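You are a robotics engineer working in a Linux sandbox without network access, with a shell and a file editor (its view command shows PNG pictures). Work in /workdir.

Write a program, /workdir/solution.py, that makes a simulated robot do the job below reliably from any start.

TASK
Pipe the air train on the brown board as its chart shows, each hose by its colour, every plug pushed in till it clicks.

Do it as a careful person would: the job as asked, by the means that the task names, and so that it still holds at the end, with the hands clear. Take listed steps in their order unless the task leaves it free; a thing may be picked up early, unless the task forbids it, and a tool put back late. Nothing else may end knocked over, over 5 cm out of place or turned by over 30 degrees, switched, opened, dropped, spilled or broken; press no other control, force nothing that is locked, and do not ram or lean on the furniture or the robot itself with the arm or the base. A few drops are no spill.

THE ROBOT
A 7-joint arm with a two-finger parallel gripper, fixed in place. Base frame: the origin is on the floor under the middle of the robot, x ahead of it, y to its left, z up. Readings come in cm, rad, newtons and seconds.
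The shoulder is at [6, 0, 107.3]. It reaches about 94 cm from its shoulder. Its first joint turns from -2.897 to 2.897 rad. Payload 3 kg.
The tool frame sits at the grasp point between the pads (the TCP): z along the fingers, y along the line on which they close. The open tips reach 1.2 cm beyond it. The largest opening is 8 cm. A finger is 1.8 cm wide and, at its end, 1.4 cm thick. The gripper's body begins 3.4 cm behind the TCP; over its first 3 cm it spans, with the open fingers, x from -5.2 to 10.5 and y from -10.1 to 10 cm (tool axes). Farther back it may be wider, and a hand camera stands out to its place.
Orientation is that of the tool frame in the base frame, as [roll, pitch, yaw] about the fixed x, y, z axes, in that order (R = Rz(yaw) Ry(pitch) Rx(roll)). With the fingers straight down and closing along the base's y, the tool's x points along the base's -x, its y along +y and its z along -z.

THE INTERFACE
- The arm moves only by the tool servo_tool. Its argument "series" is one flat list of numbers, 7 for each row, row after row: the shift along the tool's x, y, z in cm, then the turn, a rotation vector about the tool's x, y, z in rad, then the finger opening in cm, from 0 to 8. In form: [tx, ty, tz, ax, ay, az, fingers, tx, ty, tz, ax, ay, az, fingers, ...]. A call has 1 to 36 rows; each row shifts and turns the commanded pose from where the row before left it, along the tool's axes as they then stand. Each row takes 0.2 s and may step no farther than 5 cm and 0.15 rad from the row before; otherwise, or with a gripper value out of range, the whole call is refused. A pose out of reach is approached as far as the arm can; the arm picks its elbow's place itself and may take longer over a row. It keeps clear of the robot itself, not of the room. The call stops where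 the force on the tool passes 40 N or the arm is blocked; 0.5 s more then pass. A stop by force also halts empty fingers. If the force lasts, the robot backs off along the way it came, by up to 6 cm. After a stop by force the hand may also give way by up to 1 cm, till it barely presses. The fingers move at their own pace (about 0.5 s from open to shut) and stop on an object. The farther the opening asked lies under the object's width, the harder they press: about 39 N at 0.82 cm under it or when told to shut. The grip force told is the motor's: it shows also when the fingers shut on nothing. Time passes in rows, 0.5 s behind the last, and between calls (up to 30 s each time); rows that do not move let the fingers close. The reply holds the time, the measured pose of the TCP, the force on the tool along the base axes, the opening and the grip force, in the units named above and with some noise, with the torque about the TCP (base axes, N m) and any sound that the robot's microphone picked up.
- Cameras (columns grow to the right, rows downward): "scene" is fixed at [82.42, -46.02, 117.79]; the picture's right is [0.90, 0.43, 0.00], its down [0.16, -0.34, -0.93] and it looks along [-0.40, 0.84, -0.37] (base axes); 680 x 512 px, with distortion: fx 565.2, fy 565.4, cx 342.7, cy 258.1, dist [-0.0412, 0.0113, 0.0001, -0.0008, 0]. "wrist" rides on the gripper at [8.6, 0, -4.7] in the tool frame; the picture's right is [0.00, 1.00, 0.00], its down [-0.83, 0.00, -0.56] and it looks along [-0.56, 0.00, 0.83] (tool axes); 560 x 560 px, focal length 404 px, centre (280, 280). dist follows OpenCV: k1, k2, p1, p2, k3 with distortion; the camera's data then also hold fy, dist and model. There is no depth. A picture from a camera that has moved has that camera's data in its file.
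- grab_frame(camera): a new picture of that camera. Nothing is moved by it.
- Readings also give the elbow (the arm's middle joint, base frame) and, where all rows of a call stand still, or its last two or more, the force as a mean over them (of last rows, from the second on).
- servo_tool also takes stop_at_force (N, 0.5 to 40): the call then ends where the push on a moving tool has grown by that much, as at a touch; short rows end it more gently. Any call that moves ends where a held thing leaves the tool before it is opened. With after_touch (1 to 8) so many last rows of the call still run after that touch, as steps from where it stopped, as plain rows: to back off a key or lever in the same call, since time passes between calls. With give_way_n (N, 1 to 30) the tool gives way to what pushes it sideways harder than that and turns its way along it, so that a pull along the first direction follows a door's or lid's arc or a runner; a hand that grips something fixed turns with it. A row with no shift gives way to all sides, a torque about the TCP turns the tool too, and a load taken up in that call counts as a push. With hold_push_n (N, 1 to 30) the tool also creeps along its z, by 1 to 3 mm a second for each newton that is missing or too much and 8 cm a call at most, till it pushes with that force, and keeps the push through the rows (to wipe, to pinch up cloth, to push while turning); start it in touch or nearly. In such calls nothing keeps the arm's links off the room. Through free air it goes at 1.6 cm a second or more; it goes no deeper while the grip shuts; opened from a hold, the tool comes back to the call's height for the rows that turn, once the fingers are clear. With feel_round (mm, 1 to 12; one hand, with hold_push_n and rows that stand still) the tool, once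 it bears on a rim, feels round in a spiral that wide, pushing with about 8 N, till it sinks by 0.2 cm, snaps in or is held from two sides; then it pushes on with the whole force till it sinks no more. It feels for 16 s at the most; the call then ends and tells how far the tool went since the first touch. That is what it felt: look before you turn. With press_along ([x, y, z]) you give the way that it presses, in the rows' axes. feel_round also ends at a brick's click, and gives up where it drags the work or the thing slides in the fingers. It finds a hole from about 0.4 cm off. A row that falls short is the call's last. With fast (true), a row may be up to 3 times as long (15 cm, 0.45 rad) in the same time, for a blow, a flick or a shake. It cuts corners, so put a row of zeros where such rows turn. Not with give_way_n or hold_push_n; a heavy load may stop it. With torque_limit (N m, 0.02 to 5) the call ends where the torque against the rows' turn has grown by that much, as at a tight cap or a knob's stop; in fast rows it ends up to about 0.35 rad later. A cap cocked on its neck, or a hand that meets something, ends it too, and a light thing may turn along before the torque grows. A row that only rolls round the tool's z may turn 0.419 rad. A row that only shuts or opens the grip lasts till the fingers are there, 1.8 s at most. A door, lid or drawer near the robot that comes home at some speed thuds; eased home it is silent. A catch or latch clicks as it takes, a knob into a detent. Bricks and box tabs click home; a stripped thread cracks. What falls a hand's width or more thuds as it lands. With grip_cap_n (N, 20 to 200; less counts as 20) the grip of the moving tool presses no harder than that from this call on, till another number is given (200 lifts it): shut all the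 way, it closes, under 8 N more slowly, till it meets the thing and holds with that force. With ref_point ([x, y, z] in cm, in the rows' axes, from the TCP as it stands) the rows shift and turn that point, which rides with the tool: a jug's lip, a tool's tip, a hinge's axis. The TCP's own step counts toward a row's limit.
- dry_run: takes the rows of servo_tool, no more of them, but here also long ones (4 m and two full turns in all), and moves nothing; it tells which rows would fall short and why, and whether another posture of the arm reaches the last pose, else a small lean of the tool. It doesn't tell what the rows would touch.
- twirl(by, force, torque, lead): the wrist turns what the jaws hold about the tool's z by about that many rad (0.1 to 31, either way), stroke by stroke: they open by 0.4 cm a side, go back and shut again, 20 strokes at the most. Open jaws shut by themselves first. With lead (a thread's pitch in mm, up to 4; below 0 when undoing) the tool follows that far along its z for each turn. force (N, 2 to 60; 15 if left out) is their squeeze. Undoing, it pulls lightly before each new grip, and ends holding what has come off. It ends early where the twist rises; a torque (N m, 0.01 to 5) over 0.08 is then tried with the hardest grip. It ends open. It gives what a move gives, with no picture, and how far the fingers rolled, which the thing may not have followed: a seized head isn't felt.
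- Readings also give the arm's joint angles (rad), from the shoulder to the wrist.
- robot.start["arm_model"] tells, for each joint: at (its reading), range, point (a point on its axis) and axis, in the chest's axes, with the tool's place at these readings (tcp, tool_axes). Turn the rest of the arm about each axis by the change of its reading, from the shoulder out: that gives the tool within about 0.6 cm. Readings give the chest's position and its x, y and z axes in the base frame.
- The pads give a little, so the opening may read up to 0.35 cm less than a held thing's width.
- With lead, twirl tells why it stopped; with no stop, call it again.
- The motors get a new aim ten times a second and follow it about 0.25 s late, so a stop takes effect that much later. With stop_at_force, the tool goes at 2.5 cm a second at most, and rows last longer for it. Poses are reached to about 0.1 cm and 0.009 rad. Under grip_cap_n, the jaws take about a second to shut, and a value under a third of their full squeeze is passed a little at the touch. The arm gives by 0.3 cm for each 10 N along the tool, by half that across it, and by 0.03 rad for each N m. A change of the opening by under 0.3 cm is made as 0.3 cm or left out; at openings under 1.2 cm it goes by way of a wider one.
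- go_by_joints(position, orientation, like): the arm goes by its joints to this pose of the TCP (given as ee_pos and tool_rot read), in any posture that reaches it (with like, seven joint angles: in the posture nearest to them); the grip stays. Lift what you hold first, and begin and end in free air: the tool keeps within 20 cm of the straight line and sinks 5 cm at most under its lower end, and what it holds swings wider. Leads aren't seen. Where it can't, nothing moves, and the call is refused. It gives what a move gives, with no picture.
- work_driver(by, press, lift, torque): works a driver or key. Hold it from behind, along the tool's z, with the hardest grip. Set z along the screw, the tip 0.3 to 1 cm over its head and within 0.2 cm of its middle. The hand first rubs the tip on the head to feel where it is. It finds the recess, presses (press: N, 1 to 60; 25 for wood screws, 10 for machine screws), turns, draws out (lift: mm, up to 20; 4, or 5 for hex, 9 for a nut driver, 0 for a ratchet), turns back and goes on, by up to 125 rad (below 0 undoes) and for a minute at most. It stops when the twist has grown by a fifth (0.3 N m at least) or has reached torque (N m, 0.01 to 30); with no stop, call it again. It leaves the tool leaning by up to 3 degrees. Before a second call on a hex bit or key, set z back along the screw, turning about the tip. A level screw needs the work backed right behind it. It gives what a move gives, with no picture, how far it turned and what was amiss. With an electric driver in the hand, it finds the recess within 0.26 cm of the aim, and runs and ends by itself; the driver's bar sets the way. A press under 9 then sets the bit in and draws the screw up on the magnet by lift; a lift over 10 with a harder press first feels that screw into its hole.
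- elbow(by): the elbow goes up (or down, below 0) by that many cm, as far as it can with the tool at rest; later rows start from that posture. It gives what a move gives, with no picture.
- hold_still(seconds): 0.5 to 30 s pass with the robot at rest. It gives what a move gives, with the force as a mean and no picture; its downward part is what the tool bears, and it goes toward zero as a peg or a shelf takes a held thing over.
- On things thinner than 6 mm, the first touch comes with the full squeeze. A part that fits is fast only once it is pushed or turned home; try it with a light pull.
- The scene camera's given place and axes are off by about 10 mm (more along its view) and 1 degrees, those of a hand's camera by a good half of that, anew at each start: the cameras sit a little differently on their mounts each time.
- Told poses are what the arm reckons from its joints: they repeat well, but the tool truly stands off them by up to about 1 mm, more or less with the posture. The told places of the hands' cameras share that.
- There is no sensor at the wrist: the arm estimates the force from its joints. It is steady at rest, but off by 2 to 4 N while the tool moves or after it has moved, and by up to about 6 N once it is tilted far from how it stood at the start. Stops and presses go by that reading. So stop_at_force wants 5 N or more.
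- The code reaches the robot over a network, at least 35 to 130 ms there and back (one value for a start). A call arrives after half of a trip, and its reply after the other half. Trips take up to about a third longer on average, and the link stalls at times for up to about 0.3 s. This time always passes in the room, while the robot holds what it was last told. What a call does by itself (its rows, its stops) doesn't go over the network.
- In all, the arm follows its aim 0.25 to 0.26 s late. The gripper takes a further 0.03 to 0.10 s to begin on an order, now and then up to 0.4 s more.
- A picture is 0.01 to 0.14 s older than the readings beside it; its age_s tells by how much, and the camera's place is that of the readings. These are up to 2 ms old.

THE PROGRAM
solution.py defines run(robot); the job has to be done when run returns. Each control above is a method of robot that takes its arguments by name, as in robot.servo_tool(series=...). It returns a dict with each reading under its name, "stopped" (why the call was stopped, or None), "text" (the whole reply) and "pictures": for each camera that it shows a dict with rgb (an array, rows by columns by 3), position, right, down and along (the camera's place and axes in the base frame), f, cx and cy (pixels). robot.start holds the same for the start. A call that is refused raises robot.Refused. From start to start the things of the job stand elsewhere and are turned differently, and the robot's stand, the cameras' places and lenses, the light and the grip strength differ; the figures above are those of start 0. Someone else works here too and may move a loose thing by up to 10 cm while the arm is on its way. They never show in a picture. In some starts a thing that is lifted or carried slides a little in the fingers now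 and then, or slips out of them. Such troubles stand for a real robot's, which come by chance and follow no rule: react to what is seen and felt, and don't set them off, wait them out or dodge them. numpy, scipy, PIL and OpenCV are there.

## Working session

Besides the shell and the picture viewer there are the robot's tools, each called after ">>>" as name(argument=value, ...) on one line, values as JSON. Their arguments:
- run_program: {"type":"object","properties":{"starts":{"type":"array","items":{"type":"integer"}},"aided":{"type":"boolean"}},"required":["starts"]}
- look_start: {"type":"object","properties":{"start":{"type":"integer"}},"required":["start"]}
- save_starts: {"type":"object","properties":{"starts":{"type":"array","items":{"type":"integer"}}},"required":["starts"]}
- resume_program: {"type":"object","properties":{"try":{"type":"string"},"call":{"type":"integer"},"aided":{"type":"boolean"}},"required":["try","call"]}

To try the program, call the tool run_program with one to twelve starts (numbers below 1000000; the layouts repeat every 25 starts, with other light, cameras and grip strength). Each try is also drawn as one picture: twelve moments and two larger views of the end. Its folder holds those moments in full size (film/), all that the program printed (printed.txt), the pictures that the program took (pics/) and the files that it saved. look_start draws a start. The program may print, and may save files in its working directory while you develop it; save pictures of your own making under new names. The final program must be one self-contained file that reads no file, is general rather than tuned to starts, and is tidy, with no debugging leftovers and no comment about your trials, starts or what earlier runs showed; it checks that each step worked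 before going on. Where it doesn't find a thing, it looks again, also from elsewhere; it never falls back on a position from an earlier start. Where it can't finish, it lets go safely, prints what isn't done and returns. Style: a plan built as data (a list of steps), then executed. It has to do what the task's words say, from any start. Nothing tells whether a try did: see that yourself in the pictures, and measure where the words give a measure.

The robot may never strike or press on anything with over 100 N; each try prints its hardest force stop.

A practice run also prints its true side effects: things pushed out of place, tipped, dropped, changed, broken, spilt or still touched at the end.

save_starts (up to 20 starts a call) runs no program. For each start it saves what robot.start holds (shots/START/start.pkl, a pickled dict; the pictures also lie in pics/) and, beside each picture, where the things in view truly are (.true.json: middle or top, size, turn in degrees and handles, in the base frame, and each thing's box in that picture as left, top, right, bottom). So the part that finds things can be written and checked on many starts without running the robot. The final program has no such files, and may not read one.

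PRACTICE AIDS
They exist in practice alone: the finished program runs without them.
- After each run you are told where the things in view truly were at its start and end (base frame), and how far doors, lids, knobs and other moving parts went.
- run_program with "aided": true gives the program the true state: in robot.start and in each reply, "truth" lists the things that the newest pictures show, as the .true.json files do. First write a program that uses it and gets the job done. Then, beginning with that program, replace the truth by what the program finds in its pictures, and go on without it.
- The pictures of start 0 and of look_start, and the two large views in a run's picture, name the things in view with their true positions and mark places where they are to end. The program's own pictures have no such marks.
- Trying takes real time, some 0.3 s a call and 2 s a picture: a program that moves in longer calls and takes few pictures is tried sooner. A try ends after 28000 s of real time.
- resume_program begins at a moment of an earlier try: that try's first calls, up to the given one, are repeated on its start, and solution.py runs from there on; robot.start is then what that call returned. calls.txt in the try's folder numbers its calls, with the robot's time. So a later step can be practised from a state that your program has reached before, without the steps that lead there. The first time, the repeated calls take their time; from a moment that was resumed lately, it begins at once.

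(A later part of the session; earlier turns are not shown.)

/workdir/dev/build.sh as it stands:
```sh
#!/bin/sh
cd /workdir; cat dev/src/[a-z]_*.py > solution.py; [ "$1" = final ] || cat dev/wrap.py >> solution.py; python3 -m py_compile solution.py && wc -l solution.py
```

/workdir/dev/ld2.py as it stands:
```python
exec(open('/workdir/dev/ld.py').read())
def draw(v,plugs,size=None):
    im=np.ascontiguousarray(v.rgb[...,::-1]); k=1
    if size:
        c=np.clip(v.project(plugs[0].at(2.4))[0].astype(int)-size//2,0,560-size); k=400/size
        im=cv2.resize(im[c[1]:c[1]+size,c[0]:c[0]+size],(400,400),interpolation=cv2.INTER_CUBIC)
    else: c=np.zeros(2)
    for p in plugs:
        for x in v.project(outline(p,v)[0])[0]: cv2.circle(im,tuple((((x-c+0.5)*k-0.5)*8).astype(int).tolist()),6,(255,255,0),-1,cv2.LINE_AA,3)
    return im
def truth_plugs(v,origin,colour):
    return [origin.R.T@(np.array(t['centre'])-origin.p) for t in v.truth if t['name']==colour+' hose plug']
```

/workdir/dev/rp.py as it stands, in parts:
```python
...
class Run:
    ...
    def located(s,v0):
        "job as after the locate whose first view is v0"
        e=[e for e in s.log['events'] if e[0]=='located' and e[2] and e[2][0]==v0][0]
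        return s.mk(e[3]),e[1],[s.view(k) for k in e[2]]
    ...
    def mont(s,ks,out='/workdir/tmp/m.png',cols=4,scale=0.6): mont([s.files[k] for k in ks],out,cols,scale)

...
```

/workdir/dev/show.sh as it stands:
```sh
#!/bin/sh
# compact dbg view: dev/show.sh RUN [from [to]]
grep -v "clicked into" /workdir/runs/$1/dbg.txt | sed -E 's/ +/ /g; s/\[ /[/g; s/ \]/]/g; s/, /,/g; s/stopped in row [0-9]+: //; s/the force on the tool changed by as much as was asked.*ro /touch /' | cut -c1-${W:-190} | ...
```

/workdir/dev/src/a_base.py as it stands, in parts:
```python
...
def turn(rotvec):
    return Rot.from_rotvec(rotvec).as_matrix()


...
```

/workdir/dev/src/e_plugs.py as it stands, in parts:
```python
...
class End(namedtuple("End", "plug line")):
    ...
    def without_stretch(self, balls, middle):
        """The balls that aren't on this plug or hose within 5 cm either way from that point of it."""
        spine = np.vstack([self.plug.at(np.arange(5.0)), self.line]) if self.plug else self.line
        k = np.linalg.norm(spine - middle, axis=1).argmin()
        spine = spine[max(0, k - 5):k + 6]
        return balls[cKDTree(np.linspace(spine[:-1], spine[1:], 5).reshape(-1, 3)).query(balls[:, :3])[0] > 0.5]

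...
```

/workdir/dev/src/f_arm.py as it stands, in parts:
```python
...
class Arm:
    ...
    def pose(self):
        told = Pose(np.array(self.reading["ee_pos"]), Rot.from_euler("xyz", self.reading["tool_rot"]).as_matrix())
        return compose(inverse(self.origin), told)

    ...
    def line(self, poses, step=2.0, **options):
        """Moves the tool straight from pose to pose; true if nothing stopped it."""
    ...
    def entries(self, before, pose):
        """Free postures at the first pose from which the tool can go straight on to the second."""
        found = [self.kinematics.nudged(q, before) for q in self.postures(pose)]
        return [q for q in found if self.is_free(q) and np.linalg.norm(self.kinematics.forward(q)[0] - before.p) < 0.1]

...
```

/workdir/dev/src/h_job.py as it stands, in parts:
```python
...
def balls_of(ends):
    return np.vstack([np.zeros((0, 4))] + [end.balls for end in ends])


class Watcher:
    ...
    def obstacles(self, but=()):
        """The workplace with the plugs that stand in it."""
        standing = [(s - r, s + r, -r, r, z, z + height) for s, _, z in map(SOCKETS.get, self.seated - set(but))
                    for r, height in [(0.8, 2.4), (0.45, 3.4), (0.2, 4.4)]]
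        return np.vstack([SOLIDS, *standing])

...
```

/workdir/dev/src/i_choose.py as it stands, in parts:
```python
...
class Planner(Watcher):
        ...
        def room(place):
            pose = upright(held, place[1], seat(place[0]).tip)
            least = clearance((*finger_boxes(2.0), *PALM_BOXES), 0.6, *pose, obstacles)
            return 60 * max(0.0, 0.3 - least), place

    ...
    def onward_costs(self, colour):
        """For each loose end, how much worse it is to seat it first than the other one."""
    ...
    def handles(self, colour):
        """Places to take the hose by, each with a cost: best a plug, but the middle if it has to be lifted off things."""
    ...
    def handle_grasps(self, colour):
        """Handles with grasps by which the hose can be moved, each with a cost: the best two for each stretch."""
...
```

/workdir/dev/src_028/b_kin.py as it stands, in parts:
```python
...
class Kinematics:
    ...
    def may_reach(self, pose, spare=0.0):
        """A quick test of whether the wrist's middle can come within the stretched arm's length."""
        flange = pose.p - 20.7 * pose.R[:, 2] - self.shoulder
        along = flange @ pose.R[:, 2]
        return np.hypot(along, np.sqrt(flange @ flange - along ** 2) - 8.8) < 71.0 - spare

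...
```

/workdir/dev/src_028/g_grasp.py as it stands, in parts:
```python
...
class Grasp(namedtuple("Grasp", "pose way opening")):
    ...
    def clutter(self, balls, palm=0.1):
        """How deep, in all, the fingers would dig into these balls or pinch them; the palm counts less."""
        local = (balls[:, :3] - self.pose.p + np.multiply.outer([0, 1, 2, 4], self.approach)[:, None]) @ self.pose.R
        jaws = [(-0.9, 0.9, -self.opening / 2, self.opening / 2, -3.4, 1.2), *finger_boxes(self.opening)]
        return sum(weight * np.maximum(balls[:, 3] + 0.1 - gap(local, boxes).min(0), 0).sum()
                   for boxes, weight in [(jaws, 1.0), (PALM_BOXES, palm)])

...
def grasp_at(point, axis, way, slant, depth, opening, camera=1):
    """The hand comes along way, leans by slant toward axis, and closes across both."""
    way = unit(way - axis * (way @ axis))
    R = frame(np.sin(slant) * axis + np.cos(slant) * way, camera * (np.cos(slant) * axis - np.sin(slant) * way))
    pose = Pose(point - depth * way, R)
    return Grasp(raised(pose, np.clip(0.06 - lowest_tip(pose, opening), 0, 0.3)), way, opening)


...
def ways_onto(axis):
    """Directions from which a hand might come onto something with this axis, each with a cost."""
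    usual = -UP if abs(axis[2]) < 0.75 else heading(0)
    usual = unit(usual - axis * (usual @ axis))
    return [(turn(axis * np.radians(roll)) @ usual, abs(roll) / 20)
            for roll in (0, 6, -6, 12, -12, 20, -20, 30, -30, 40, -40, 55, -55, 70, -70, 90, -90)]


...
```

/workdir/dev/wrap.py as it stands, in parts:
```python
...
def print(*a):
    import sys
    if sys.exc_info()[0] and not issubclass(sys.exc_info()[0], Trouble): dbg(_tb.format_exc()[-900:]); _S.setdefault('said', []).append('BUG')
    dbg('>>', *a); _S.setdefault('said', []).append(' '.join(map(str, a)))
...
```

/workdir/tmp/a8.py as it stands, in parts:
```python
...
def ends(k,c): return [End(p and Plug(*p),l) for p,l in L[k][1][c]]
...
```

```bash
cd /workdir; cat dev/src/f_arm.py; cat dev/rp.py; cat tmp/s5.py; cat dev/wrap.py
```

```text
# ---------------------------------------------------------------- moving

SAME = Pose(np.zeros(3), np.eye(3))
# The forearm as balls: how far back from the wrist, how far out along the wrist's axis, and the radius.
FOREARM = np.array([(0, 0, 5.5), (0, 7.5, 5.7), (9, 9, 3.7), (16, 7, 3.7), (22, 0, 6.5), (30, 0, 6.5)])

# A joint path, how far the arm keeps from everything along it, and its cost.
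Route = namedtuple("Route", "Q room cost")


def rest_of(keys, here):
    """Of the key poses between the first and the last, those that still lie ahead."""
    apart = [np.linalg.norm(np.linspace(a.p, b.p, 9) - here.p, axis=1).min() for a, b in zip(keys, keys[1:])]
    return keys[1 + np.argmin(apart):-1]


class Arm:
    """The robot, with all poses in one working frame: first its base's, then the board's."""

    def __init__(self, robot):
        self.robot, self.reading = robot, robot.start
        self.mount, self.camera_offsets = SAME, []
        self.opening = 8.0
        self.arches, self.sounds = {}, ""
        self.work_in(SAME)

    def work_in(self, origin):
        self.origin, self.kinematics = origin, Kinematics(self.robot.start, origin)
        self.solids = np.array([(-150, 150, -150, 150, 0, TABLE + 12)]) if origin is SAME else SOLIDS

    @property
    def pose(self):
        told = Pose(np.array(self.reading["ee_pos"]), Rot.from_euler("xyz", self.reading["tool_rot"]).as_matrix())
        return compose(inverse(self.origin), told)

    @property
    def joints(self):
        return np.array(self.reading["joint angles"])

    @property
    def width(self):
        return self.reading["opening"]

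    def order(self, control, **arguments):
        """Calls one of the robot's controls, and keeps its readings and what was heard."""
        self.reading = getattr(self.robot, control)(**arguments)
        self.sounds += "".join(line for line in self.reading["text"].splitlines() if line.startswith("heard"))

    def servo(self, rows, **options):
        """Runs rows of shifts and turns; true if nothing stopped them."""
        for first in range(0, len(rows), 36):
            series = [float(x) for row in rows[first:first + 36] for x in (*row, self.opening)]
            self.order("servo_tool", series=series, **options)
            if self.reading["stopped"]:
                return False
        return True

    def line(self, poses, step=2.0, **options):
        """Moves the tool straight from pose to pose; true if nothing stopped it."""
        rows, at = [], self.pose
        for goal in poses:
            for pose in between(at, goal, step, 0.1):
                shift = compose(inverse(at), pose)
                rows.append([*shift.p, *Rot.from_matrix(shift.R).as_rotvec()])
                at = pose
        return self.servo(rows, **options)

    def grip(self, opening):
        if opening != self.opening:
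            self.opening = opening
            self.servo([np.zeros(6)])

    def view(self):
        self.order("hold_still", seconds=0.6)
        picture = self.robot.grab_frame(camera="wrist")["pictures"]["wrist"]
        told = compose(inverse(self.origin), told_pose(picture))
        self.camera_offsets.append(compose(inverse(told), self.pose))
        offset = Pose(np.median([x.p for x in self.camera_offsets], 0),
                      Rot.from_matrix([x.R for x in self.camera_offsets]).mean().as_matrix())
        return View(picture, compose(told, self.mount), compose(told, offset), self.width)

    def arch_boxes(self, but=None, height=99):
        """Boxes round the hoses that stand up from the board, up to that height."""
        return [np.c_[np.r_[line.min(0)[:2] - 1.5, 0], np.minimum(line.max(0) + 1.5, [99, 99, height])].ravel()
                for colour, line in self.arches.items() if colour != but]

    def link_room(self, Q, boxes):
        """For each posture, how far wrist and elbow keep from the workplace, and the forearm from these boxes too."""
        p, R, P, A = self.kinematics.forward(Q)
        wrist = p[:, None] - np.array([[13.5], [22]]) * R[:, None, :, 2]
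        forearm = P[:, 5:6] - FOREARM[:, :1] * A[:, 4:5] + FOREARM[:, 1:2] * A[:, 5:6]
        return np.c_[gap(wrist, self.solids) - 5.5, gap(P[:, 3], self.solids) - 8.5,
                     gap(forearm, np.vstack([self.solids, *boxes])) - FOREARM[:, 2]].min(1)

    def path_room(self, Q, hand, boxes):
        """For each posture, how far arm and hand keep from the workplace and these boxes; None if not far enough.

        Near its ends, a path may be as tight as they are.
        """
        p, R, _, _ = self.kinematics.forward(Q)
        room = np.minimum(gap(placed(hand, p, R), np.vstack([self.solids, *boxes])).min(1), self.link_room(Q, boxes))
        along = np.r_[0, np.cumsum(np.linalg.norm(np.diff(p, axis=0), axis=1))]
        needed = np.minimum(room[0] + 0.1 * along, room[-1] + 0.1 * (along[-1] - along)) - 0.3
        return room if (room >= np.minimum(needed, 1.2)).all() else None

    def is_free(self, q):
        """Whether a posture keeps clear of the joints' stops, the workplace and the plugs that stand in it."""
        return self.kinematics.margin(q) > 0.12 and self.link_room(q, self.arch_boxes(height=16)) > 0.5

    def postures(self, pose):
        return list(filter(self.is_free, self.kinematics.postures(pose))) if self.kinematics.may_reach(pose) else []

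    def entries(self, before, pose):
        """Free postures at the first pose from which the tool can go straight on to the second."""
        found = [self.kinematics.nudged(q, before) for q in self.postures(pose)]
        return [q for q in found if self.is_free(q) and np.linalg.norm(self.kinematics.forward(q)[0] - before.p) < 0.1]

    def paths(self, first, keys, lasts, steady):
        """Joint paths through the key poses, the cheapest first: each with its cost and how far the tool turns off."""
        poses = [pose for a, b in zip(keys, keys[1:]) for pose in between(a, b, 4.0, 0.2)]
        found = []
        for last in lasts:
            count = max(1, int(np.abs(last - first).max() / 0.25 / len(poses)))
            fine = [x for a, b in zip([keys[0]] + poses, poses) for x in between(a, b, 4.0 / count, 0.2 / count)]
            Q, cost = self.kinematics.follow(fine, first, last, steady)
            off = Rot.from_matrix(self.kinematics.forward(Q)[1] @ np.array([x.R.T for x in fine]))
            found.append((np.vstack([first, Q]), cost, off.magnitude().max()))
        return sorted(found, key=lambda path: path[1])

    def route(self, first, ways, lasts, load=(), hose=None):
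        """The first way of key poses on which the arm is clear of all but the hose that it holds, or None.

        A held hose is kept steady if it can be, and never twisted if its other end is fast.
        Where no way is clear, the arm may brush the standing hoses.
        """
        hand, brushing = np.vstack([hand_points(1.5 if hose else self.opening), *load]), None
        for rank, (steady, keys) in enumerate(product([True, False] if hose else [False], ways)):
            for Q, cost, off in self.paths(first, keys, lasts, steady):
                if cost > 400 or np.abs(np.diff(Q, axis=0)).max() > 1.2 or (hose in self.arches and off > 1.2):
                    continue
                if (room := self.path_room(Q, hand, self.arch_boxes(hose))) is not None:
                    return Route(Q, room, cost + 15 * rank)
                if not brushing and (room := self.path_room(Q, hand, self.arch_boxes(hose, 15))) is not None:
                    brushing = Route(Q, room, cost + 200)
        return brushing

    def entries_for(self, grasp, ways, hose, load=()):
        """Postures before a grasp from which the hose can be carried on by one of the ways, the best first."""
        lasts = self.postures(ways[0][-1])[:4]
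        routes = [(q, self.route(self.kinematics.nudged(q, ways[0][0]), ways, lasts, load, hose))
                  for q in self.entries(grasp.before, grasp.pose)[:6 * bool(lasts)]]
        return [q for q, _ in sorted((x for x in routes if x[1]), key=lambda x: x[1].cost)]

    def detours(self, goal):
        """Ways to the goal: straight, then ever farther round by the front and over the top."""
        yield []
        if self.solids is SOLIDS:
            for front, height in [(-13, 14), (-17, 22), (99, 24), (-22, 34), (99, 44)]:
                yield [Pose(np.array([p[0], min(p[1], front), max(p[2], height)]), R) for p, R in (self.pose, goal)]

    def travel(self, goal, ways=None, postures=None, load=(), hose=None):
        """Goes to the goal by the joints, through the poses of one of the ways."""
        lasts = (postures or self.postures(goal))[:8]
        for _ in range(7):
            keyed = [[self.pose, *way, goal] for way in ways or self.detours(goal)]
            if not (route := self.route(self.joints, keyed, lasts, load, hose)):
                break
            if self._follow(route.Q, goal, np.clip(route.room - 0.8, 0.4, 2.0 if hose else 4.0)):
                return
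            ways = ways and [rest_of(keys, self.pose) for keys in keyed]
        raise NoWay("the arm finds no clear way to its next pose")

    def _follow(self, Q, goal, leeway):
        """Runs a joint path in a few straight pieces that stray no more than leeway; false if the arm left it."""
        p, R, _, _ = self.kinematics.forward(Q)
        poses = [*map(Pose, p[:-1], R[:-1]), goal]
        corners = np.array([[0, -10, -4], [0, 10, -4], [10, 0, -5], [0, 0, 2.0]])
        planned, i = placed(corners, p, R), 0
        while i < len(Q) - 1:
            j = i + 1
            while j + 1 < len(Q) and np.abs(Q[j + 1] - Q[i]).max() < 1.3:
                straight = placed(corners, *self.kinematics.forward(np.linspace(Q[i], Q[j + 1], j + 2 - i))[:2])
                if (np.linalg.norm(straight - planned[i:j + 2], axis=2).max(1) > leeway[i:j + 2]).any():
                    break
                j += 1
            # With the upper arm upright, the robot may settle in quite another posture.
            while i + 1 < j < len(Q) - 1 and abs(Q[j, 1]) < 0.06:
                j -= 1
            while j > i and not self._go(poses[j], Q[j]):
                j = (i + j) // 2
            if j == i:
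                j += 1
                self.line([poses[j]], step=1.5, stop_at_force=15)
            if self.reading["stopped"]:
                raise Trouble(f"a move ended early ({self.reading['stopped']})")
            if np.abs(self.joints - Q[j]).max() > 0.6 or np.linalg.norm(self.pose.p - poses[j].p) > 1:
                return False
            i = j
        return True

    def _go(self, pose, posture):
        """One move by the joints; false if the robot refuses it."""
        p, R = compose(self.origin, pose)
        with suppress(self.robot.Refused):
            self.order("go_by_joints", position=p.tolist(), orientation=Rot.from_matrix(R).as_euler("xyz").tolist(),
                       like=posture.tolist())
            return True
        return False
# replay helper: R=Run('runs/016_start0'); R.view(k); job,seen=R.job(event_index)
exec(open('/workdir/dev/ld2.py').read())
import os
class FakeRobot:
    class Refused(Exception): pass
    def __init__(s,start): s.start=start
class Run:
    def __init__(s,d):
        if not d.startswith('/'): d='/workdir/runs/'+d.replace('runs/','')
        s.d=d; s.log=pickle.load(open(d+'/log.pkl','rb')); s.files=sorted([f for f in glob.glob(d+'/pics/*_wrist.png') if not os.path.basename(f).startswith('000')],key=lambda f:int(os.path.basename(f).split('_')[0]))
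        s.start=s.log.get('start') or pickle.load(open('/workdir/shots/%d/start.pkl'%(int(d.split('start')[1])%25),'rb'))
    def view(s,k):
        x=s.log['views'][k]; v=View(dict(rgb=cv2.imread(s.files[k])[...,::-1].copy(),f=x['f'],cx=280.,cy=280.),Pose(*x['camera']),Pose(*x['tool']),x['opening']); v.index=k; v.truth=x['truth']; v.origin=Pose(*x['origin']); return v
    def sights(s): return [e for e in s.log['events'] if e[0]=='sight']
    def mk(s,st):
        j=Job(FakeRobot(s.start)); j.arm.work_in(Pose(*st['origin'])); j.seated=set(st['seated']); j.hanging.update(st['hanging']); j.awkward.update(st.get('awkward2',{})); j.tried.update(st.get('tried',{})); j.arm.arches={'black':PUMP_OUTLET+[[-1,0,3],[-3,0,4]],**st['arches']}; j.under=st['under']
        j.ends={c:[End(p and Plug(*p),l) for p,l in es] for c,es in st['ends'].items()}
        j.arm.mount=Pose(*st['mount']); j.arm.reading=dict(s.start,**st['reading']); j.arm.opening=st['opening']
        return j
    def located(s,v0):
        "job as after the locate whose first view is v0"
        e=[e for e in s.log['events'] if e[0]=='located' and e[2] and e[2][0]==v0][0]
        return s.mk(e[3]),e[1],[s.view(k) for k in e[2]]
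    def sighted(s,v0):
        e=[e for e in s.sights() if e[2] and e[2][0]==v0][0]
        return s.mk(e[4]),e[1],[s.view(k) for k in e[2]],e[3]
    def mont(s,ks,out='/workdir/tmp/m.png',cols=4,scale=0.6): mont([s.files[k] for k in ks],out,cols,scale)

class SimRobot:
    "kinematic stand-in: joints follow orders"
    class Refused(Exception): pass
    def __init__(s,start,q,verbose=True):
        s.start=start; s.k=Kinematics(start,SAME); s.q=np.array(q,float); s.w=8.; s.verbose=verbose; s.moves=[]
        p,R,_,_=s.k.forward(s.q); s.pose=Pose(p[0],R[0])
    def ik(s,pose):
        for _ in range(15):
            e,J=s.k._miss(s.q[None],pose.p,pose.R); w=np.array([1,1,1,30,30,30.]); e,J=e[0,:6]*w,J[0,:6]*w[:,None]
            s.q=np.clip(s.q-np.linalg.solve(J.T@J+np.eye(7),J.T@e),s.k.low,s.k.high)
        s.pose=pose
    def reply(s): return {'ee_pos':s.pose.p,'tool_rot':Rot.from_matrix(s.pose.R).as_euler('xyz'),'joint angles':s.q.copy(),'opening':s.w,'stopped':None,'text':''}
    def go_by_joints(s,position,orientation,like):
        s.moves.append((s.q.copy(),np.array(like)))
        s.q=np.array(like); s.ik(Pose(np.array(position),Rot.from_euler('xyz',orientation).as_matrix()))
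        if s.verbose: print('   go',s.q.round(2),np.round(position,1))
        return s.reply()
    def servo_tool(s,series,**k):
        for r in np.reshape(series,(-1,7)): s.ik(compose(s.pose,Pose(r[:3],turn(r[3:6])))); s.w=max(r[6],1.38)
        return s.reply()
    def hold_still(s,seconds): return s.reply()
def simulate(j,start,verbose=True):
    j.arm.robot=SimRobot(start,j.arm.joints,verbose); j.arm.reading=j.arm.robot.reply(); return j.arm.robot
exec(open('/workdir/dev/rp.py').read())
import sys,time,re
np.set_printoptions(precision=1,suppress=True,linewidth=200)
cases=[]
for d in sorted(glob.glob('/workdir/runs/028_*')):
    L=open(d+'/dbg.txt').read().split('\n')
    for i,l in enumerate(L):
        if ' MOVE' in l:
            m=re.search(r'located \w+ \[(\d+)',[x for x in L[:i] if 'located' in x][-1]); cases.append((os.path.basename(d),int(m.group(1)),l))
for run,v0,l in cases[int(sys.argv[1])::2]:
    j,c,vs=Run(run).located(v0); t=time.time()
    if run=='028_start36': j.ends['black']=[]
    try: r=j.choose_move(c)
    except Trouble as e: print(run,v0,e); continue
    print(run[4:],v0,c,'want',r[0].wanted.plug.at(2.4)[:2],'arc',r[0].arc,'curve %.2f'%r[0].curve,r[0].point[:2],'z',r[1].pose.R[:,2],'by',r[3][-1].p-r[1].pose.p,'turn %.0f'%np.degrees(Rot.from_matrix(r[3][-1].R@r[1].pose.R.T).as_rotvec()[2]),'top %.0f'%max(x.p[2] for x in r[3]),'%.0fs'%(time.time()-t),'| was',re.sub(r' +',' ',re.sub(r'\[[^]]*\] z \[[^]]*\]','',l[l.index('arc'):])))


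# ======== development wrapper (not part of the final program)
import pickle as _pk, time as _tm, traceback as _tb, builtins as _bi
np.set_printoptions(precision=2, suppress=True, linewidth=200)
_LOG = {'views': [], 'events': [], 'joints': []}
_OUT = open('dbg.txt', 'w')
_S = {}
def dbg(*a):
    _bi.print('[%4.0f #%d v%d]' % (_S['arm'].reading['clock'] if 'arm' in _S else 0, _S.get('n', 0), len(_LOG['views'])), *a, file=_OUT); _OUT.flush()
def print(*a):
    import sys
    if sys.exc_info()[0] and not issubclass(sys.exc_info()[0], Trouble): dbg(_tb.format_exc()[-900:]); _S.setdefault('said', []).append('BUG')
    dbg('>>', *a); _S.setdefault('said', []).append(' '.join(map(str, a)))
class _Spy:
    def __init__(s, r): s._r = r; s.start = r.start; s.Refused = r.Refused
    def __getattr__(s, name):
        f = getattr(s._r, name)
        def g(**kw):
            q0 = _S.get('q')
            try: rep = f(**kw)
            except s.Refused as e:
                _LOG['joints'].append((q0, kw, None)); dbg('   refused', np.array(q0 or 0), np.array(kw.get('like', 0))); raise
            _S['n'] = _S.get('n', 0) + 1; _S['q'] = rep.get('joint angles', q0)
            if name == 'go_by_joints':
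                _LOG['joints'].append((q0, kw, _S['q']))
                if np.abs(np.array(_S['q']) - kw['like']).max() > 0.3: dbg('   other posture', np.array(kw['like']), np.array(_S['q']))
            if rep.get('truth'): _S['truth'] = rep['truth']
            h = [l for l in rep['text'].split('\n') if l.startswith('heard')]
            st = rep.get('stopped') or ''
            if (h and h != ['heard: snap']) or (st and 'sank and bears' not in st and not ('as much as was asked' in st and _S.get('ins'))): dbg('   !', name, h, st[:110], rep.get('force'), 'w', rep.get('opening'))
            return rep
        return g
def _wrap(cls, name, after, before=None):
    f = getattr(cls, name)
    def g(self, *a, **k):
        if before: before(self, a)
        t = _tm.process_time(); r = f(self, *a, **k); after(self, r, a, _tm.process_time() - t); return r
    setattr(cls, name, g)
def _tr(colour):
    o = _S['arm'].origin
    return [(o.R.T @ (np.array(t['centre']) - o.p)).round(1).tolist() for t in _S.get('truth', []) if t['name'] == colour + ' hose plug']
def _state(job): return dict(seated=set(job.seated), ends={c: [(e.plug and tuple(e.plug), e.line) for e in es] for c, es in job.ends.items()}, hanging=dict(job.hanging), arches=dict(job.arm.arches), under=set(job.under), awkward2={c: list(x) for c, x in job.awkward.items()}, tried={c: list(x) for c, x in job.tried.items()}, origin=tuple(job.arm.origin), mount=tuple(job.arm.mount), offsets=[tuple(x) for x in job.arm.camera_offsets[-5:]], n=_S.get('n'), v=len(_LOG['views']), q=job.arm.joints, opening=job.arm.opening, reading={k: job.arm.reading[k] for k in ('ee_pos', 'tool_rot', 'joint angles', 'opening')})
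def _v(s, v, a, t):
    _S['arm'] = s; v.index = len(_LOG['views']); _LOG['views'].append(dict(camera=tuple(v.camera), tool=tuple(v.tool), opening=v.opening, origin=tuple(s.origin), truth=_S.get('truth'), f=v.focal))
_wrap(Arm, 'view', _v)
_wrap(Job, 'measure_board', lambda s, r, a, t: dbg('board', s.arm.origin.p, 'shoulder', s.arm.kinematics.shoulder, 'mount', s.arm.mount.p))
def _e(e): return (e.plug and (e.plug.at(2.4).round(1).tolist(), e.plug.axis.round(2).tolist()), len(e.line), e.plug and abs(e.plug.axis[2]) < 0.5 and e.hang[::2].round(1).tolist())
def _sg(s, r, a, t): _LOG['events'].append(('sight', a[0], [v.index for v in a[1]], a[2], _state(s)))
_wrap(Job, 'sight', _sg)
def _lo(s, r, a, t):
    _LOG['events'].append(('located', a[0], [v.index for v in r], _state(s)))
    es = s.ends[a[0]]; tr = _tr(a[0])
    err = [round(float(min([np.linalg.norm(e.plug.at(2.4) - x) for x in tr], default=-1)), 1) for e in es if e.plug]
    dbg('located', a[0], [v.index for v in r], *map(_e, es), 'err', err, *(['truth', tr] if len(err) < len(s.free_sockets(a[0])) or max(err) > 0.35 else []))
_wrap(Job, 'locate', _lo, lambda s, a: _LOG['events'].append(('locate', a[0], _state(s))))
_wrap(Job, 'find_hoses', lambda s, r, a, t: dbg('survey', {c: [(bool(e.plug), len(e.line)) for e in es] for c, es in s.ends.items()}, s.under))
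def _pk_(s, r, a, t):
    if not r and t > 8: dbg(' no pick %.0fs' % t)
    if r: dbg(' pick', r.plug.at(2.4), 'way', r.grasp.way, 'skew', r.skew, 'slant %.0f' % np.degrees(np.arcsin(skewed(r.plug, r.grasp.way, r.skew).axis @ r.grasp.pose.R[:, 2])), r.grasp.opening, 'room %.1f' % r.grasp.room(s.obstacles()), 'hose %.2f' % min(r.grasp.hose_room(e.line[:12]) for e in s.ends[a[0]]), r.socket, '%.0f' % np.degrees(r.yaw), r.hang if r.hang is not None else '', '%.0fs' % t)
_wrap(Job, 'choose_pick', _pk_)
_wrap(Job, 'choose_reseat', lambda s, r, a, t: dbg(' RESEAT', s.awkward[a[0]][-1], r and (r.out_of, r.grasp.way, r.hang, r.socket, '%.0f' % np.degrees(r.yaw), hanging_place(r.socket, r.yaw, r.hang)), '%.0fs' % t))
_wrap(Job, 'choose_move', lambda s, r, a, t: dbg(' MOVE arc', r[0].arc, r[0].point, 'z', r[1].pose.R[:, 2], 'by', r[3][-1].p - r[1].pose.p, 'turn %.0f' % np.degrees(Rot.from_matrix(r[3][-1].R @ r[1].pose.R.T).as_rotvec()[2]), 'top %.0f' % max(x.p[2] for x in r[3]), '%.0fs' % t))
_fh = fit_held
def fit_held(v, e):
    r = _fh(v, e); _S['fit'] = (r[0].moved(inverse(v.tool)), r[1]); return r
def _ih(s, r, a, t):
    _LOG['events'].append(('held', a[0], len(_LOG['views']) - 1, tuple(a[1]), tuple(r)))
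    d = r.tip - a[1].tip; th = lambda p: np.degrees(np.arctan2(p.axis[2], p.axis[0]))
    if (np.linalg.norm(d) > 0.25 or abs(th(r) - th(a[1])) > 1.5 or _S['fit'][1] < 28) and s.arm.pose.p[2] > 11: dbg('   held change', d, 'th %.1f>%.1f (%.1f) sharp %.0f' % (th(a[1]), th(r), th(_S['fit'][0]), _S['fit'][1]), 'w', s.arm.width)
_wrap(Job, 'in_hand', _ih)
def _tk(s, r, a, t): _S['ins'] = (r, a[1].socket, a[1].yaw); _S['tips'] = []
_wrap(Job, 'take', _tk)
def _sv(s, r, a, t):
    if _S.get('ins') and s.opening == 0:
        held = Plug(*[e for e in _LOG['events'] if e[0] == 'held'][-1][4]); p = held.moved(s.pose); x = p.tip - SOCKETS[_S['ins'][1]]
        if x[2] < 0.15: _S['tips'].append(x)
    elif s.opening and _S.get('ins'):
        r = _S['ins']; T = _S['tips']; _S['ins'] = None
        dbg('  into', r[1], 'depths', np.array([-x[2] for x in T]), 'off', T and np.array([T[-1] @ heading(r[2] - np.pi / 2), T[-1] @ heading(r[2])]))
_wrap(Arm, 'servo', _sv)
def _st(s, r, a, t):
    if r is not True and r is not np.True_ and (r is not None or len(s.seated) == 9): dbg('   stands?', a[0], a[1], r, [v.index for v in a[2]])
_wrap(Job, 'stands', _st)
_run = run
def run(robot):
    _LOG['start'] = {k: v for k, v in robot.start.items() if k not in ('pictures', 'truth')}
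    try: _run(_Spy(robot))
    except Exception: dbg(_tb.format_exc()); _S.setdefault('said', []).append('CRASH ' + _tb.format_exc()[-300:])
    _pk.dump(_LOG, open('log.pkl', 'wb'))
    _bi.print(' | '.join(x for x in _S.get('said', []) if 'clicked into' not in x)[-300:])
```

```bash
cd /workdir; W=200 dev/show.sh 029_start60 | grep -v refused | grep -v '^ ' | sed -n '30,90p' | cut -c1-220; cat tmp/ed.py
```

```text
[562 #376 v68] RESEAT [27.94 -4.51 2.44] ('FOAM OUT',array([0.,1.,0.]),array([-1.66,-4.51,-9.66]),'FOAM OUT','40',array([30.75,-4.67,2.44])) 2s
[579 #385 v68] ! servo_tool ['heard: pop'] [2.3,-2.3,-0.6] w 1.4
[602 #400 v70] into FOAM OUT depths [0.49 1.47] off [0.01 -0.03]
[618 #413 v73] located yellow [70,71,72] (([27.6,-6.2,1.2],[0.88,-0.18,-0.43]),38,[-0.7,-12.0]) err [0.1]
[618 #413 v73] RESEAT [30.75 -4.67 2.44] ('FOAM OUT',array([0.,1.,0.]),array([1.15,-4.67,-9.66]),'FOAM OUT','0',array([30.75,-4.67,2.44])) 2s
[638 #424 v73] ! servo_tool ['heard: pop'] [2.3,-0.4,-0.2] w 1.4
[660 #439 v75] into FOAM OUT depths [0.21 0.81 1.44] off [-0.02 0.01]
[662 #440 v75] >> pipe yellow: its second plug stays out of the hand's reach
[677 #453 v78] located yellow [75,76,77] (([27.6,-6.4,1.2],[0.9,-0.19,-0.4]),38,[-1.2,-12.0]) err [0.2]
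[677 #453 v78] RESEAT [30.75 -4.67 2.44] ('FOAM OUT',array([-0.64,0.77,0.]),array([-2.12,-4.32,-9.66]),'FOAM OUT','10',array([28.14,-4.58,2.44])) 3s
[693 #462 v78] ! servo_tool ['heard: pop'] [0.9,-1.2,0.2] w 1.39
[718 #478 v80] into FOAM OUT depths [0.41 1. 1.44] off [-0.02 -0.11]
[732 #490 v83] located yellow [80,81,82] (([27.7,-6.1,1.4],[0.84,-0.17,-0.51]),38,np.False_) err [0.1]
[732 #490 v83] RESEAT [27.68 -6.13 1.44] ('FOAM OUT',array([0.,1.,0.]),array([-1.92,-6.13,-10.66]),'FOAM OUT','30',array([30.51,-6.35,1.44])) 2s
[739 #494 v83] other posture [-0.22 0.02 0.61 2.64 1.89 0.44 -2.41] [-0.55 0.02 0.93 2.64 1.89 0.44 -2.42]
[748 #499 v83] ! servo_tool ['heard: pop'] [2.4,-0.9,-1.2] w 1.46
[770 #514 v85] into FOAM OUT depths [0.46 1.44] off [-0.01 0.01]
[787 #528 v88] located yellow [85,86,87] (([27.1,-6.3,1.2],[0.87,-0.18,-0.45]),38,[-0.4,-12.0]) err [0.2]
[787 #528 v88] RESEAT [30.51 -6.35 1.44] ('FOAM OUT',array([0.,1.,0.]),array([0.91,-6.35,-10.66]),'FOAM OUT','0',array([30.51,-6.35,1.44])) 2s
[795 #532 v88] other posture [-0.46 0.01 0.78 2.64 1.64 0.46 -2.31] [-0.82 0.02 1.14 2.64 1.63 0.45 -2.3]
[807 #539 v88] ! servo_tool ['heard: pop'] [2.4,-2.0,-0.8] w 1.4
[828 #554 v90] into FOAM OUT depths [0.24 0.88 1.44] off [-0.01 -0.03]
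[846 #569 v93] located yellow [90,91,92] (([27.2,-6.4,1.2],[0.89,-0.17,-0.42]),38,[-1.0,-12.0]) err [0.2]
[846 #569 v93] RESEAT [30.51 -6.35 1.44] ('FOAM OUT',array([-0.5 ,0.87,0.]),array([-2.39,-5.96,-10.66]),'FOAM OUT','0',array([27.21,-5.96,1.44])) 2s
[861 #577 v93] ! servo_tool ['heard: pop'] [1.1,-2.1,0.6] w 1.46
[884 #593 v95] into FOAM OUT depths [0.37 1.43] off [-0.01 -0.01]
[900 #607 v98] located yellow [95,96,97] (([27.6,-6.4,1.3],[0.84,-0.21,-0.5]),38,np.False_) err [0.1]
[900 #607 v98] RESEAT [27.63 -6.45 1.3] ('FOAM OUT',array([-0.5 ,0.87,0.]),array([-4.93,-4.6 ,-10.8]),'FOAM OUT','0',array([24.67,-4.6 ,1.3])) 2s
[914 #615 v98] ! servo_tool ['heard: pop'] [2.2,-1.9,0.2] w 1.47
[926 #623 v99] held change [-0.1 -0.06 0.11] th 44.9>47.8 (48.7) sharp 34 w 1.47
[937 #631 v100] into FOAM OUT depths [0.43 1.43] off [-0.02 0.01]
[939 #632 v100] >> pipe yellow: its second plug stays out of the hand's reach
[953 #644 v103] located yellow [100,101,102] (([27.8,-4.4,2.6],[0.58,-0.63,-0.52]),32,np.False_) err [0.1]
[953 #644 v103] RESEAT [27.77 -4.41 2.56] ('FOAM OUT',array([-0.77,0.64,0.]),array([-4.56,-1.43,-9.54]),'FOAM OUT','0',array([25.04,-1.43,2.56])) 3s
[968 #652 v103] ! servo_tool ['heard: pop'] [0.9,-1.6,1.1] w 1.46
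[979 #659 v104] held change [-0.09 -0.11 0.14] th 45.0>46.9 (48.5) sharp 34 w 1.46
[996 #669 v105] into FOAM OUT depths [0.4 1.03 1.06 1.55] off [-0.01 0.19]
[1010 #681 v108] located yellow [105,106,107] (([28.8,-4.6,2.4],[0.72,-0.46,-0.52]),38,np.False_) err [0.1]
[1010 #681 v108] RESEAT [28.82 -4.62 2.45] ('FOAM OUT',array([0.,1.,0.]),array([-0.78,-4.62,-9.65]),'TRAP IN','10',array([17.11,-4.68,0.45])) 2s
[1033 #694 v108] ! servo_tool ['heard: pop'] [3.6,-1.2,-0.8] w 1.46
[1057 #710 v110] into TRAP IN depths [0.46 1.5] off [-0.04 0.04]
[1076 #724 v113] located yellow [110,111,112] (([25.7,-4.7,2.2],[0.52,-0.85,0.07]),38,[1.7,-12.0]) err [0.1]
[1076 #724 v113] RESEAT [17.11 -4.68 0.45] None 0s
[1090 #735 v116] located yellow [113,114,115] (([25.7,-4.6,2.1],[0.51,-0.86,0.07]),38,[1.5,-12.0]) err [0.1]
[1090 #735 v116] RESEAT [17.11 -4.68 0.45] None 0s
[1106 #746 v119] located yellow [116,117,118] (([25.7,-4.6,2.1],[0.5,-0.86,0.07]),38,[8.5,-4.5]) err [0.1]
[1106 #746 v119] RESEAT [17.11 -4.68 0.45] None 0s
[1121 #757 v122] located yellow [119,120,121] (([25.7,-4.6,2.1],[0.5,-0.86,0.08]),38,[8.5,-4.4]) err [0.1]
[1121 #757 v122] RESEAT [17.11 -4.68 0.45] None 0s
[1121 #757 v122] >> pipe yellow: no plug of the yellow hose can be grasped
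[1136 #768 v125] located yellow [122,123,124] (([25.7,-4.6,2.1],[0.5,-0.86,0.07]),38,[8.5,-4.3]) err [0.1]
[1136 #768 v125] RESEAT [17.11 -4.68 0.45] None 0s
[1151 #779 v128] located yellow [125,126,127] (([25.7,-4.6,2.1],[0.5,-0.86,0.08]),38,[1.8,-12.0]) err [0.1]
[1151 #779 v128] RESEAT [17.11 -4.68 0.45] None 0s
[1166 #790 v131] located yellow [128,129,130] (([25.7,-4.6,2.2],[0.51,-0.86,0.07]),38,[8.5,-4.0]) err [0.1]
[1166 #790 v131] RESEAT [17.11 -4.68 0.45] None 0s
[1181 #801 v134] located yellow [131,132,133] (([25.7,-4.6,2.1],[0.5,-0.86,0.07]),38,[1.7,-12.0]) err [0.1]
[1181 #801 v134] RESEAT [17.11 -4.68 0.45] None 0s
[1181 #801 v134] >> pipe yellow: no plug of the yellow hose can be grasped
[1195 #811 v137] located green [134,135,136] (([51.6,-14.3,0.8],[0.15,-0.99,-0.0]),38,[6.0,-6.8]) (([56.5,-14.3,0.8],[0.15,-0.99,-0.01]),38,[-6.3,-5.7]) err [0.2,0.1]
[1195 #811 v137] MOVE arc -2 [56.41 -14.04 0.81] z [-0. 0.01 -1.] by [-13.61 -0.96 0.29] turn -99 top 35 3s
def sub(f,a,b):
    f='/workdir/dev/src/'+f+'.py' if '/' not in f else f
    s=open(f).read(); assert s.count(a)==1,(f,a,s.count(a)); open(f,'w').write(s.replace(a,b))
def cut(f,a,b,new):
    f='/workdir/dev/src/'+f+'.py' if '/' not in f else f
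    s=open(f).read(); i=s.index(a); j=s.index(b,i) if b else len(s); open(f,'w').write(s[:i]+new+s[j:])
```

```bash
cd /workdir; W=200 dev/show.sh 029_start60 | grep -v refused | grep -v '^ ' | sed -n '90,130p' | cut -c1-200; cat > tmp/t1.py <<'E'
exec(open('/workdir/dev/rp.py').read())
np.set_printoptions(precision=1,suppress=True,linewidth=200)
R=Run('029_start60')
print([ (e[1],e[2][0]) for e in R.log['events'] if e[0]=='located' and e[2][0]>150])
R.mont([161,162,163,164,165,166,167,168],cols=4,scale=0.6)
E
python tmp/t1.py
```

```text
[1195 #811 v137] MOVE arc -2 [56.41 -14.04 0.81] z [-0. 0.01 -1.] by [-13.61 -0.96 0.29] turn -99 top 35 3s
[1248 #850 v141] located green [138,139,140] (([42.5,-14.8,0.7],[-1.0,0.09,-0.04]),38,[-8.4,-7.3]) (([47.8,-3.0,0.7],[-0.76,0.64,-0.03]),38,[8.5,-6.8]) err [0.2,0.2]
[1248 #850 v141] pick [42.52 -14.76 0.72] way [0.04 -0. -1.] skew 0 slant 45 3.4 room 1.4 hose 0.73 METER IN 50 [-8.44 0. -7.32] 1s
[1281 #871 v144] held change [0.28 -0.18 0.03] th 45.2>45.2 (44.2) sharp 33 w 1.4
[1285 #874 v145] held change [0.13 0.05 -0.1] th 45.2>40.3 (40.3) sharp 35 w 1.39
[1294 #880 v145] into METER IN depths [0.17 0.7 1.38] off [0.04 0.04]
[1313 #896 v148] located green [145,146,147] (([32.2,-4.3,3.7],[0.14,0.23,-0.96]),14,np.False_) err [0.1]
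[1313 #896 v148] pick [32.22 -4.33 3.69] way [-0.14 0.97 0.21] skew 16 slant 54 3.4 room 0.3 hose 0.26 TRAP OUT 0 1s
[1340 #915 v151] held change [-0.14 -0.07 0.28] th 53.9>53.9 (54.7) sharp 36 w 1.4
[1354 #924 v152] into TRAP OUT depths [0.35 0.75 1.4] off [-0.1 0.01]
[1373 #940 v155] located blue [152,153,154] (([43.1,-3.9,0.8],[-0.08,-1.0,0.01]),38,[4.6,-5.8]) (([44.7,-4.8,0.8],[-0.29,-0.96,0.01]),38,[-5.3,-5.3]) err [0.2,0.2]
[1373 #940 v155] MOVE arc -2 [44.74 -4.46 0.78] z [-0.02 0.41 -0.91] by [-1.95 -10.54 0.32] turn -73 top 35 4s
[1391 #950 v156] ! servo_tool [] touch [0.9,-0.9,2.2] w 3.32
[1392 #950 v156] >> lift blue: the open hand stopped short of its grasp
[1407 #963 v159] located blue [156,157,158] (([43.1,-3.9,0.8],[-0.08,-1.0,0.01]),38,[4.7,-6.0]) (([44.7,-4.9,0.8],[-0.3,-0.96,0.01]),38,[-5.6,-5.4]) err [0.2,0.2]
[1407 #963 v159] MOVE arc -2 [44.81 -4.59 0.77] z [-0.04 0.73 -0.68] by [12.04 -7.87 0.] turn 30 top 6 9s
[1431 #974 v160] ! servo_tool [] touch [1.9,-2.1,1.6] w 3.37
[1432 #974 v160] >> pipe blue: the open hand stopped short of its grasp
[1449 #988 v163] located blue [160,161,162] (([43.1,-4.0,0.8],[-0.09,-1.0,-0.01]),38,[4.7,-5.9]) (([44.7,-4.9,0.8],[-0.29,-0.95,-0.05]),38,[-5.6,-5.4]) err [0.2,0.2]
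[1449 #988 v163] MOVE arc -2 [44.77 -4.57 0.86] z [-0.01 0.47 -0.88] by [12.05 -7.88 0.] turn 30 top 6 8s
[1468 #995 v164] ! servo_tool [] touch [1.4,-1.7,0.4] w 3.35
[1470 #995 v164] >> pipe blue: the open hand stopped short of its grasp
[1485 #1008 v167] located blue [164,165,166] (([43.0,-4.0,0.9],[-0.09,-1.0,0.0]),38,[4.8,-5.8]) (([44.7,-4.9,0.9],[-0.29,-0.96,0.01]),38,[-5.4,-5.8]) err [0.3,0.3]
[1485 #1008 v167] MOVE arc -2 [44.82 -4.61 0.85] z [-0.02 0.42 -0.91] by [-2.02 -10.39 0.25] turn -73 top 35 4s
[1499 #1015 v168] ! servo_tool [] touch [0.0,-2.0,1.2] w 3.32
[1500 #1015 v168] >> pipe blue: the open hand stopped short of its grasp
[1515 #1028 v171] located blue [168,169,170] (([42.9,-3.9,0.8],[-0.09,-1.0,-0.0]),38,[4.7,-6.3]) (([44.7,-4.9,0.8],[-0.29,-0.96,0.0]),38,[-5.5,-5.7]) err [0.3,0.3]
[1515 #1028 v171] MOVE arc -2 [44.81 -4.61 0.81] z [-0.04 0.74 -0.67] by [-2.01 -10.39 0.29] turn -73 top 35 4s
[1535 #1039 v172] ! servo_tool [] touch [2.7,-2.8,0.5] w 3.3
[1536 #1039 v172] >> pipe blue: the open hand stopped short of its grasp
[1553 #1053 v175] located blue [172,173,174] (([42.9,-4.0,0.8],[-0.09,-1.0,0.0]),38,[4.7,-6.1]) (([44.7,-4.9,0.8],[-0.29,-0.96,0.01]),38,[-5.5,-5.7]) err [0.2,0.2]
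[1553 #1053 v175] MOVE arc -2 [44.79 -4.61 0.78] z [-0.04 0.74 -0.67] by [-2. -10.4 0.32] turn -73 top 35 4s
[1571 #1063 v176] ! servo_tool [] touch [2.4,-2.1,1.7] w 3.37
[1573 #1063 v176] >> pipe blue: the open hand stopped short of its grasp
[1576 #1065 v176] >> left ['FOAM OUT','DRYER OUT','FLOW IN']
[('blue', 152), ('blue', 156), ('blue', 160), ('blue', 164), ('blue', 168), ('blue', 172)]
```

View /workdir/tmp/m.png

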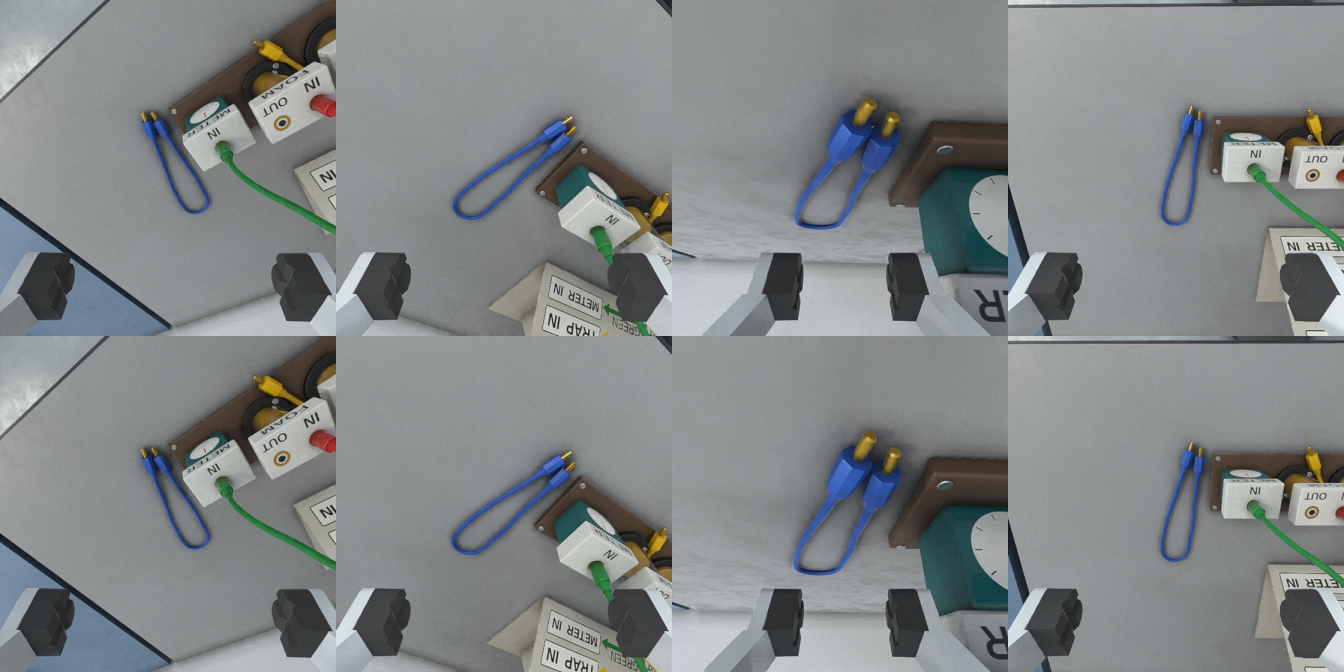

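```bash
cd /workdir; dev/build.sh; cat > tmp/t1.py <<'E'
exec(open('/workdir/dev/rp.py').read())
np.set_printoptions(precision=1,suppress=True,linewidth=200)
R=Run('029_start60')
j,c,vs=R.located(164)
print(j.arm.kinematics.shoulder, j.tried[c], j.onward_costs(c))
print(j.ends[c][0].line[::3])
obst=j.obstacles(); balls=balls_of(sum(j.ends.values(),[]))
for cost,h in j.handles(c)[:200:3]:
    out=[]
    for skew,slant,camera in product((0,20,-20),np.radians([0,25,-25,48,-48]),(1,-1)):
        way, opening = ways_onto(h.axis)[0][0], 2*h.radius+1.3+0.03*abs(skew)
        depth = 1.2 * np.cos(slant) + 0.9 * abs(np.sin(slant)) - min(0.8, h.point[2] - 0.06)
        g=grasp_at(h.point,turn(way*np.radians(skew))@h.axis,way,slant,depth,opening,camera)
        out.append((j.arm.kinematics.may_reach(g.before), g.room(obst)>0.4, bool(j.arm.entries(g.before,g.pose)) if g.room(obst)>0.4 else False))
    out=np.array(out); print('%.1f'%cost,h.arc,h.point,out.sum(0), out.all(1).sum())
for cost,(h,g) in islice(j.handle_grasps(c),20): print('%.1f'%cost,h.arc,h.point,g.pose.R[:,2],'%.2f'%g.clutter(j.ends[c][0].without_stretch(balls,h.point)))
E
python tmp/t1.py
```

```text
1963 solution.py
[ 14.8 -51.3  33.3] [array([44.7, -4.5,  0.8]), array([44.8, -4.6,  0.8]), array([44.8, -4.6,  0.9])] [2.1 0. ]
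[[43.2 -1.7  0.7]
 [43.4  1.3  0.6]
 [43.6  4.2  0.5]
 [43.7  7.2  0.4]
 [44.2 10.2  0.4]
 [44.7 13.1  0.4]
 [47.2 14.5  0.4]
 [49.2 12.6  0.4]
 [48.9  9.6  0.4]
 [48.3  6.7  0.3]
 [47.4  3.8  0.3]
 [46.5  1.   0.5]
 [45.6 -1.9  0.7]]
2.1 -2 [43.  -3.7  0.9] [30  0  0] 0
4.6 3 [43.4  1.3  0.3] [30  0  0] 0
5.4 6 [43.6  4.2  0.3] [28  0  0] 0
6.4 9 [43.7  7.2  0.3] [26  0  0] 0
6.9 12 [44.2 10.2  0.3] [24  0  0] 0
9.1 15 [44.7 13.1  0.3] [18  0  0] 0
9.1 18 [47.2 14.5  0.3] [26  0  0] 0
9.1 21 [49.2 12.6  0.3] [20  0  0] 0
9.1 24 [48.9  9.6  0.3] [24  0  0] 0
9.1 27 [48.3  6.7  0.3] [24  0  0] 0
9.1 30 [47.4  3.8  0.3] [26  0  0] 0
9.1 33 [46.5  1.   0.3] [30  0  0] 0
5.0 39 [43.  -3.7  0.9] [30  0  0] 0
2.5 3 [46.3  0.4  0.3] [30  0  0] 0
3.2 6 [47.2  3.2  0.3] [26  0  0] 0
4.0 9 [48.1  6.1  0.3] [24  0  0] 0
4.7 12 [48.8  9.   0.3] [24  0  0] 0
7.0 15 [49.2 12.   0.3] [20  0  0] 0
7.0 18 [47.8 14.4  0.3] [28  0  0] 0
7.0 21 [45.  13.7  0.3] [18  0  0] 0
7.0 24 [44.2 10.8  0.3] [24  0  0] 0
7.0 27 [43.8  7.8  0.3] [24  0  0] 0
7.0 30 [43.6  4.9  0.3] [26  0  0] 0
7.0 33 [43.5  1.9  0.3] [30  0  0] 0
20.9 -2 [44.8 -4.6  0.9] [-0.   0.4 -0.9] 3.81
20.9 -2 [44.8 -4.6  0.9] [-0.   0.4 -0.9] 3.81
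28.0 39 [44.8 -4.6  0.9] [-0.   0.4 -0.9] 3.81
28.0 39 [44.8 -4.6  0.9] [-0.   0.4 -0.9] 3.81
```

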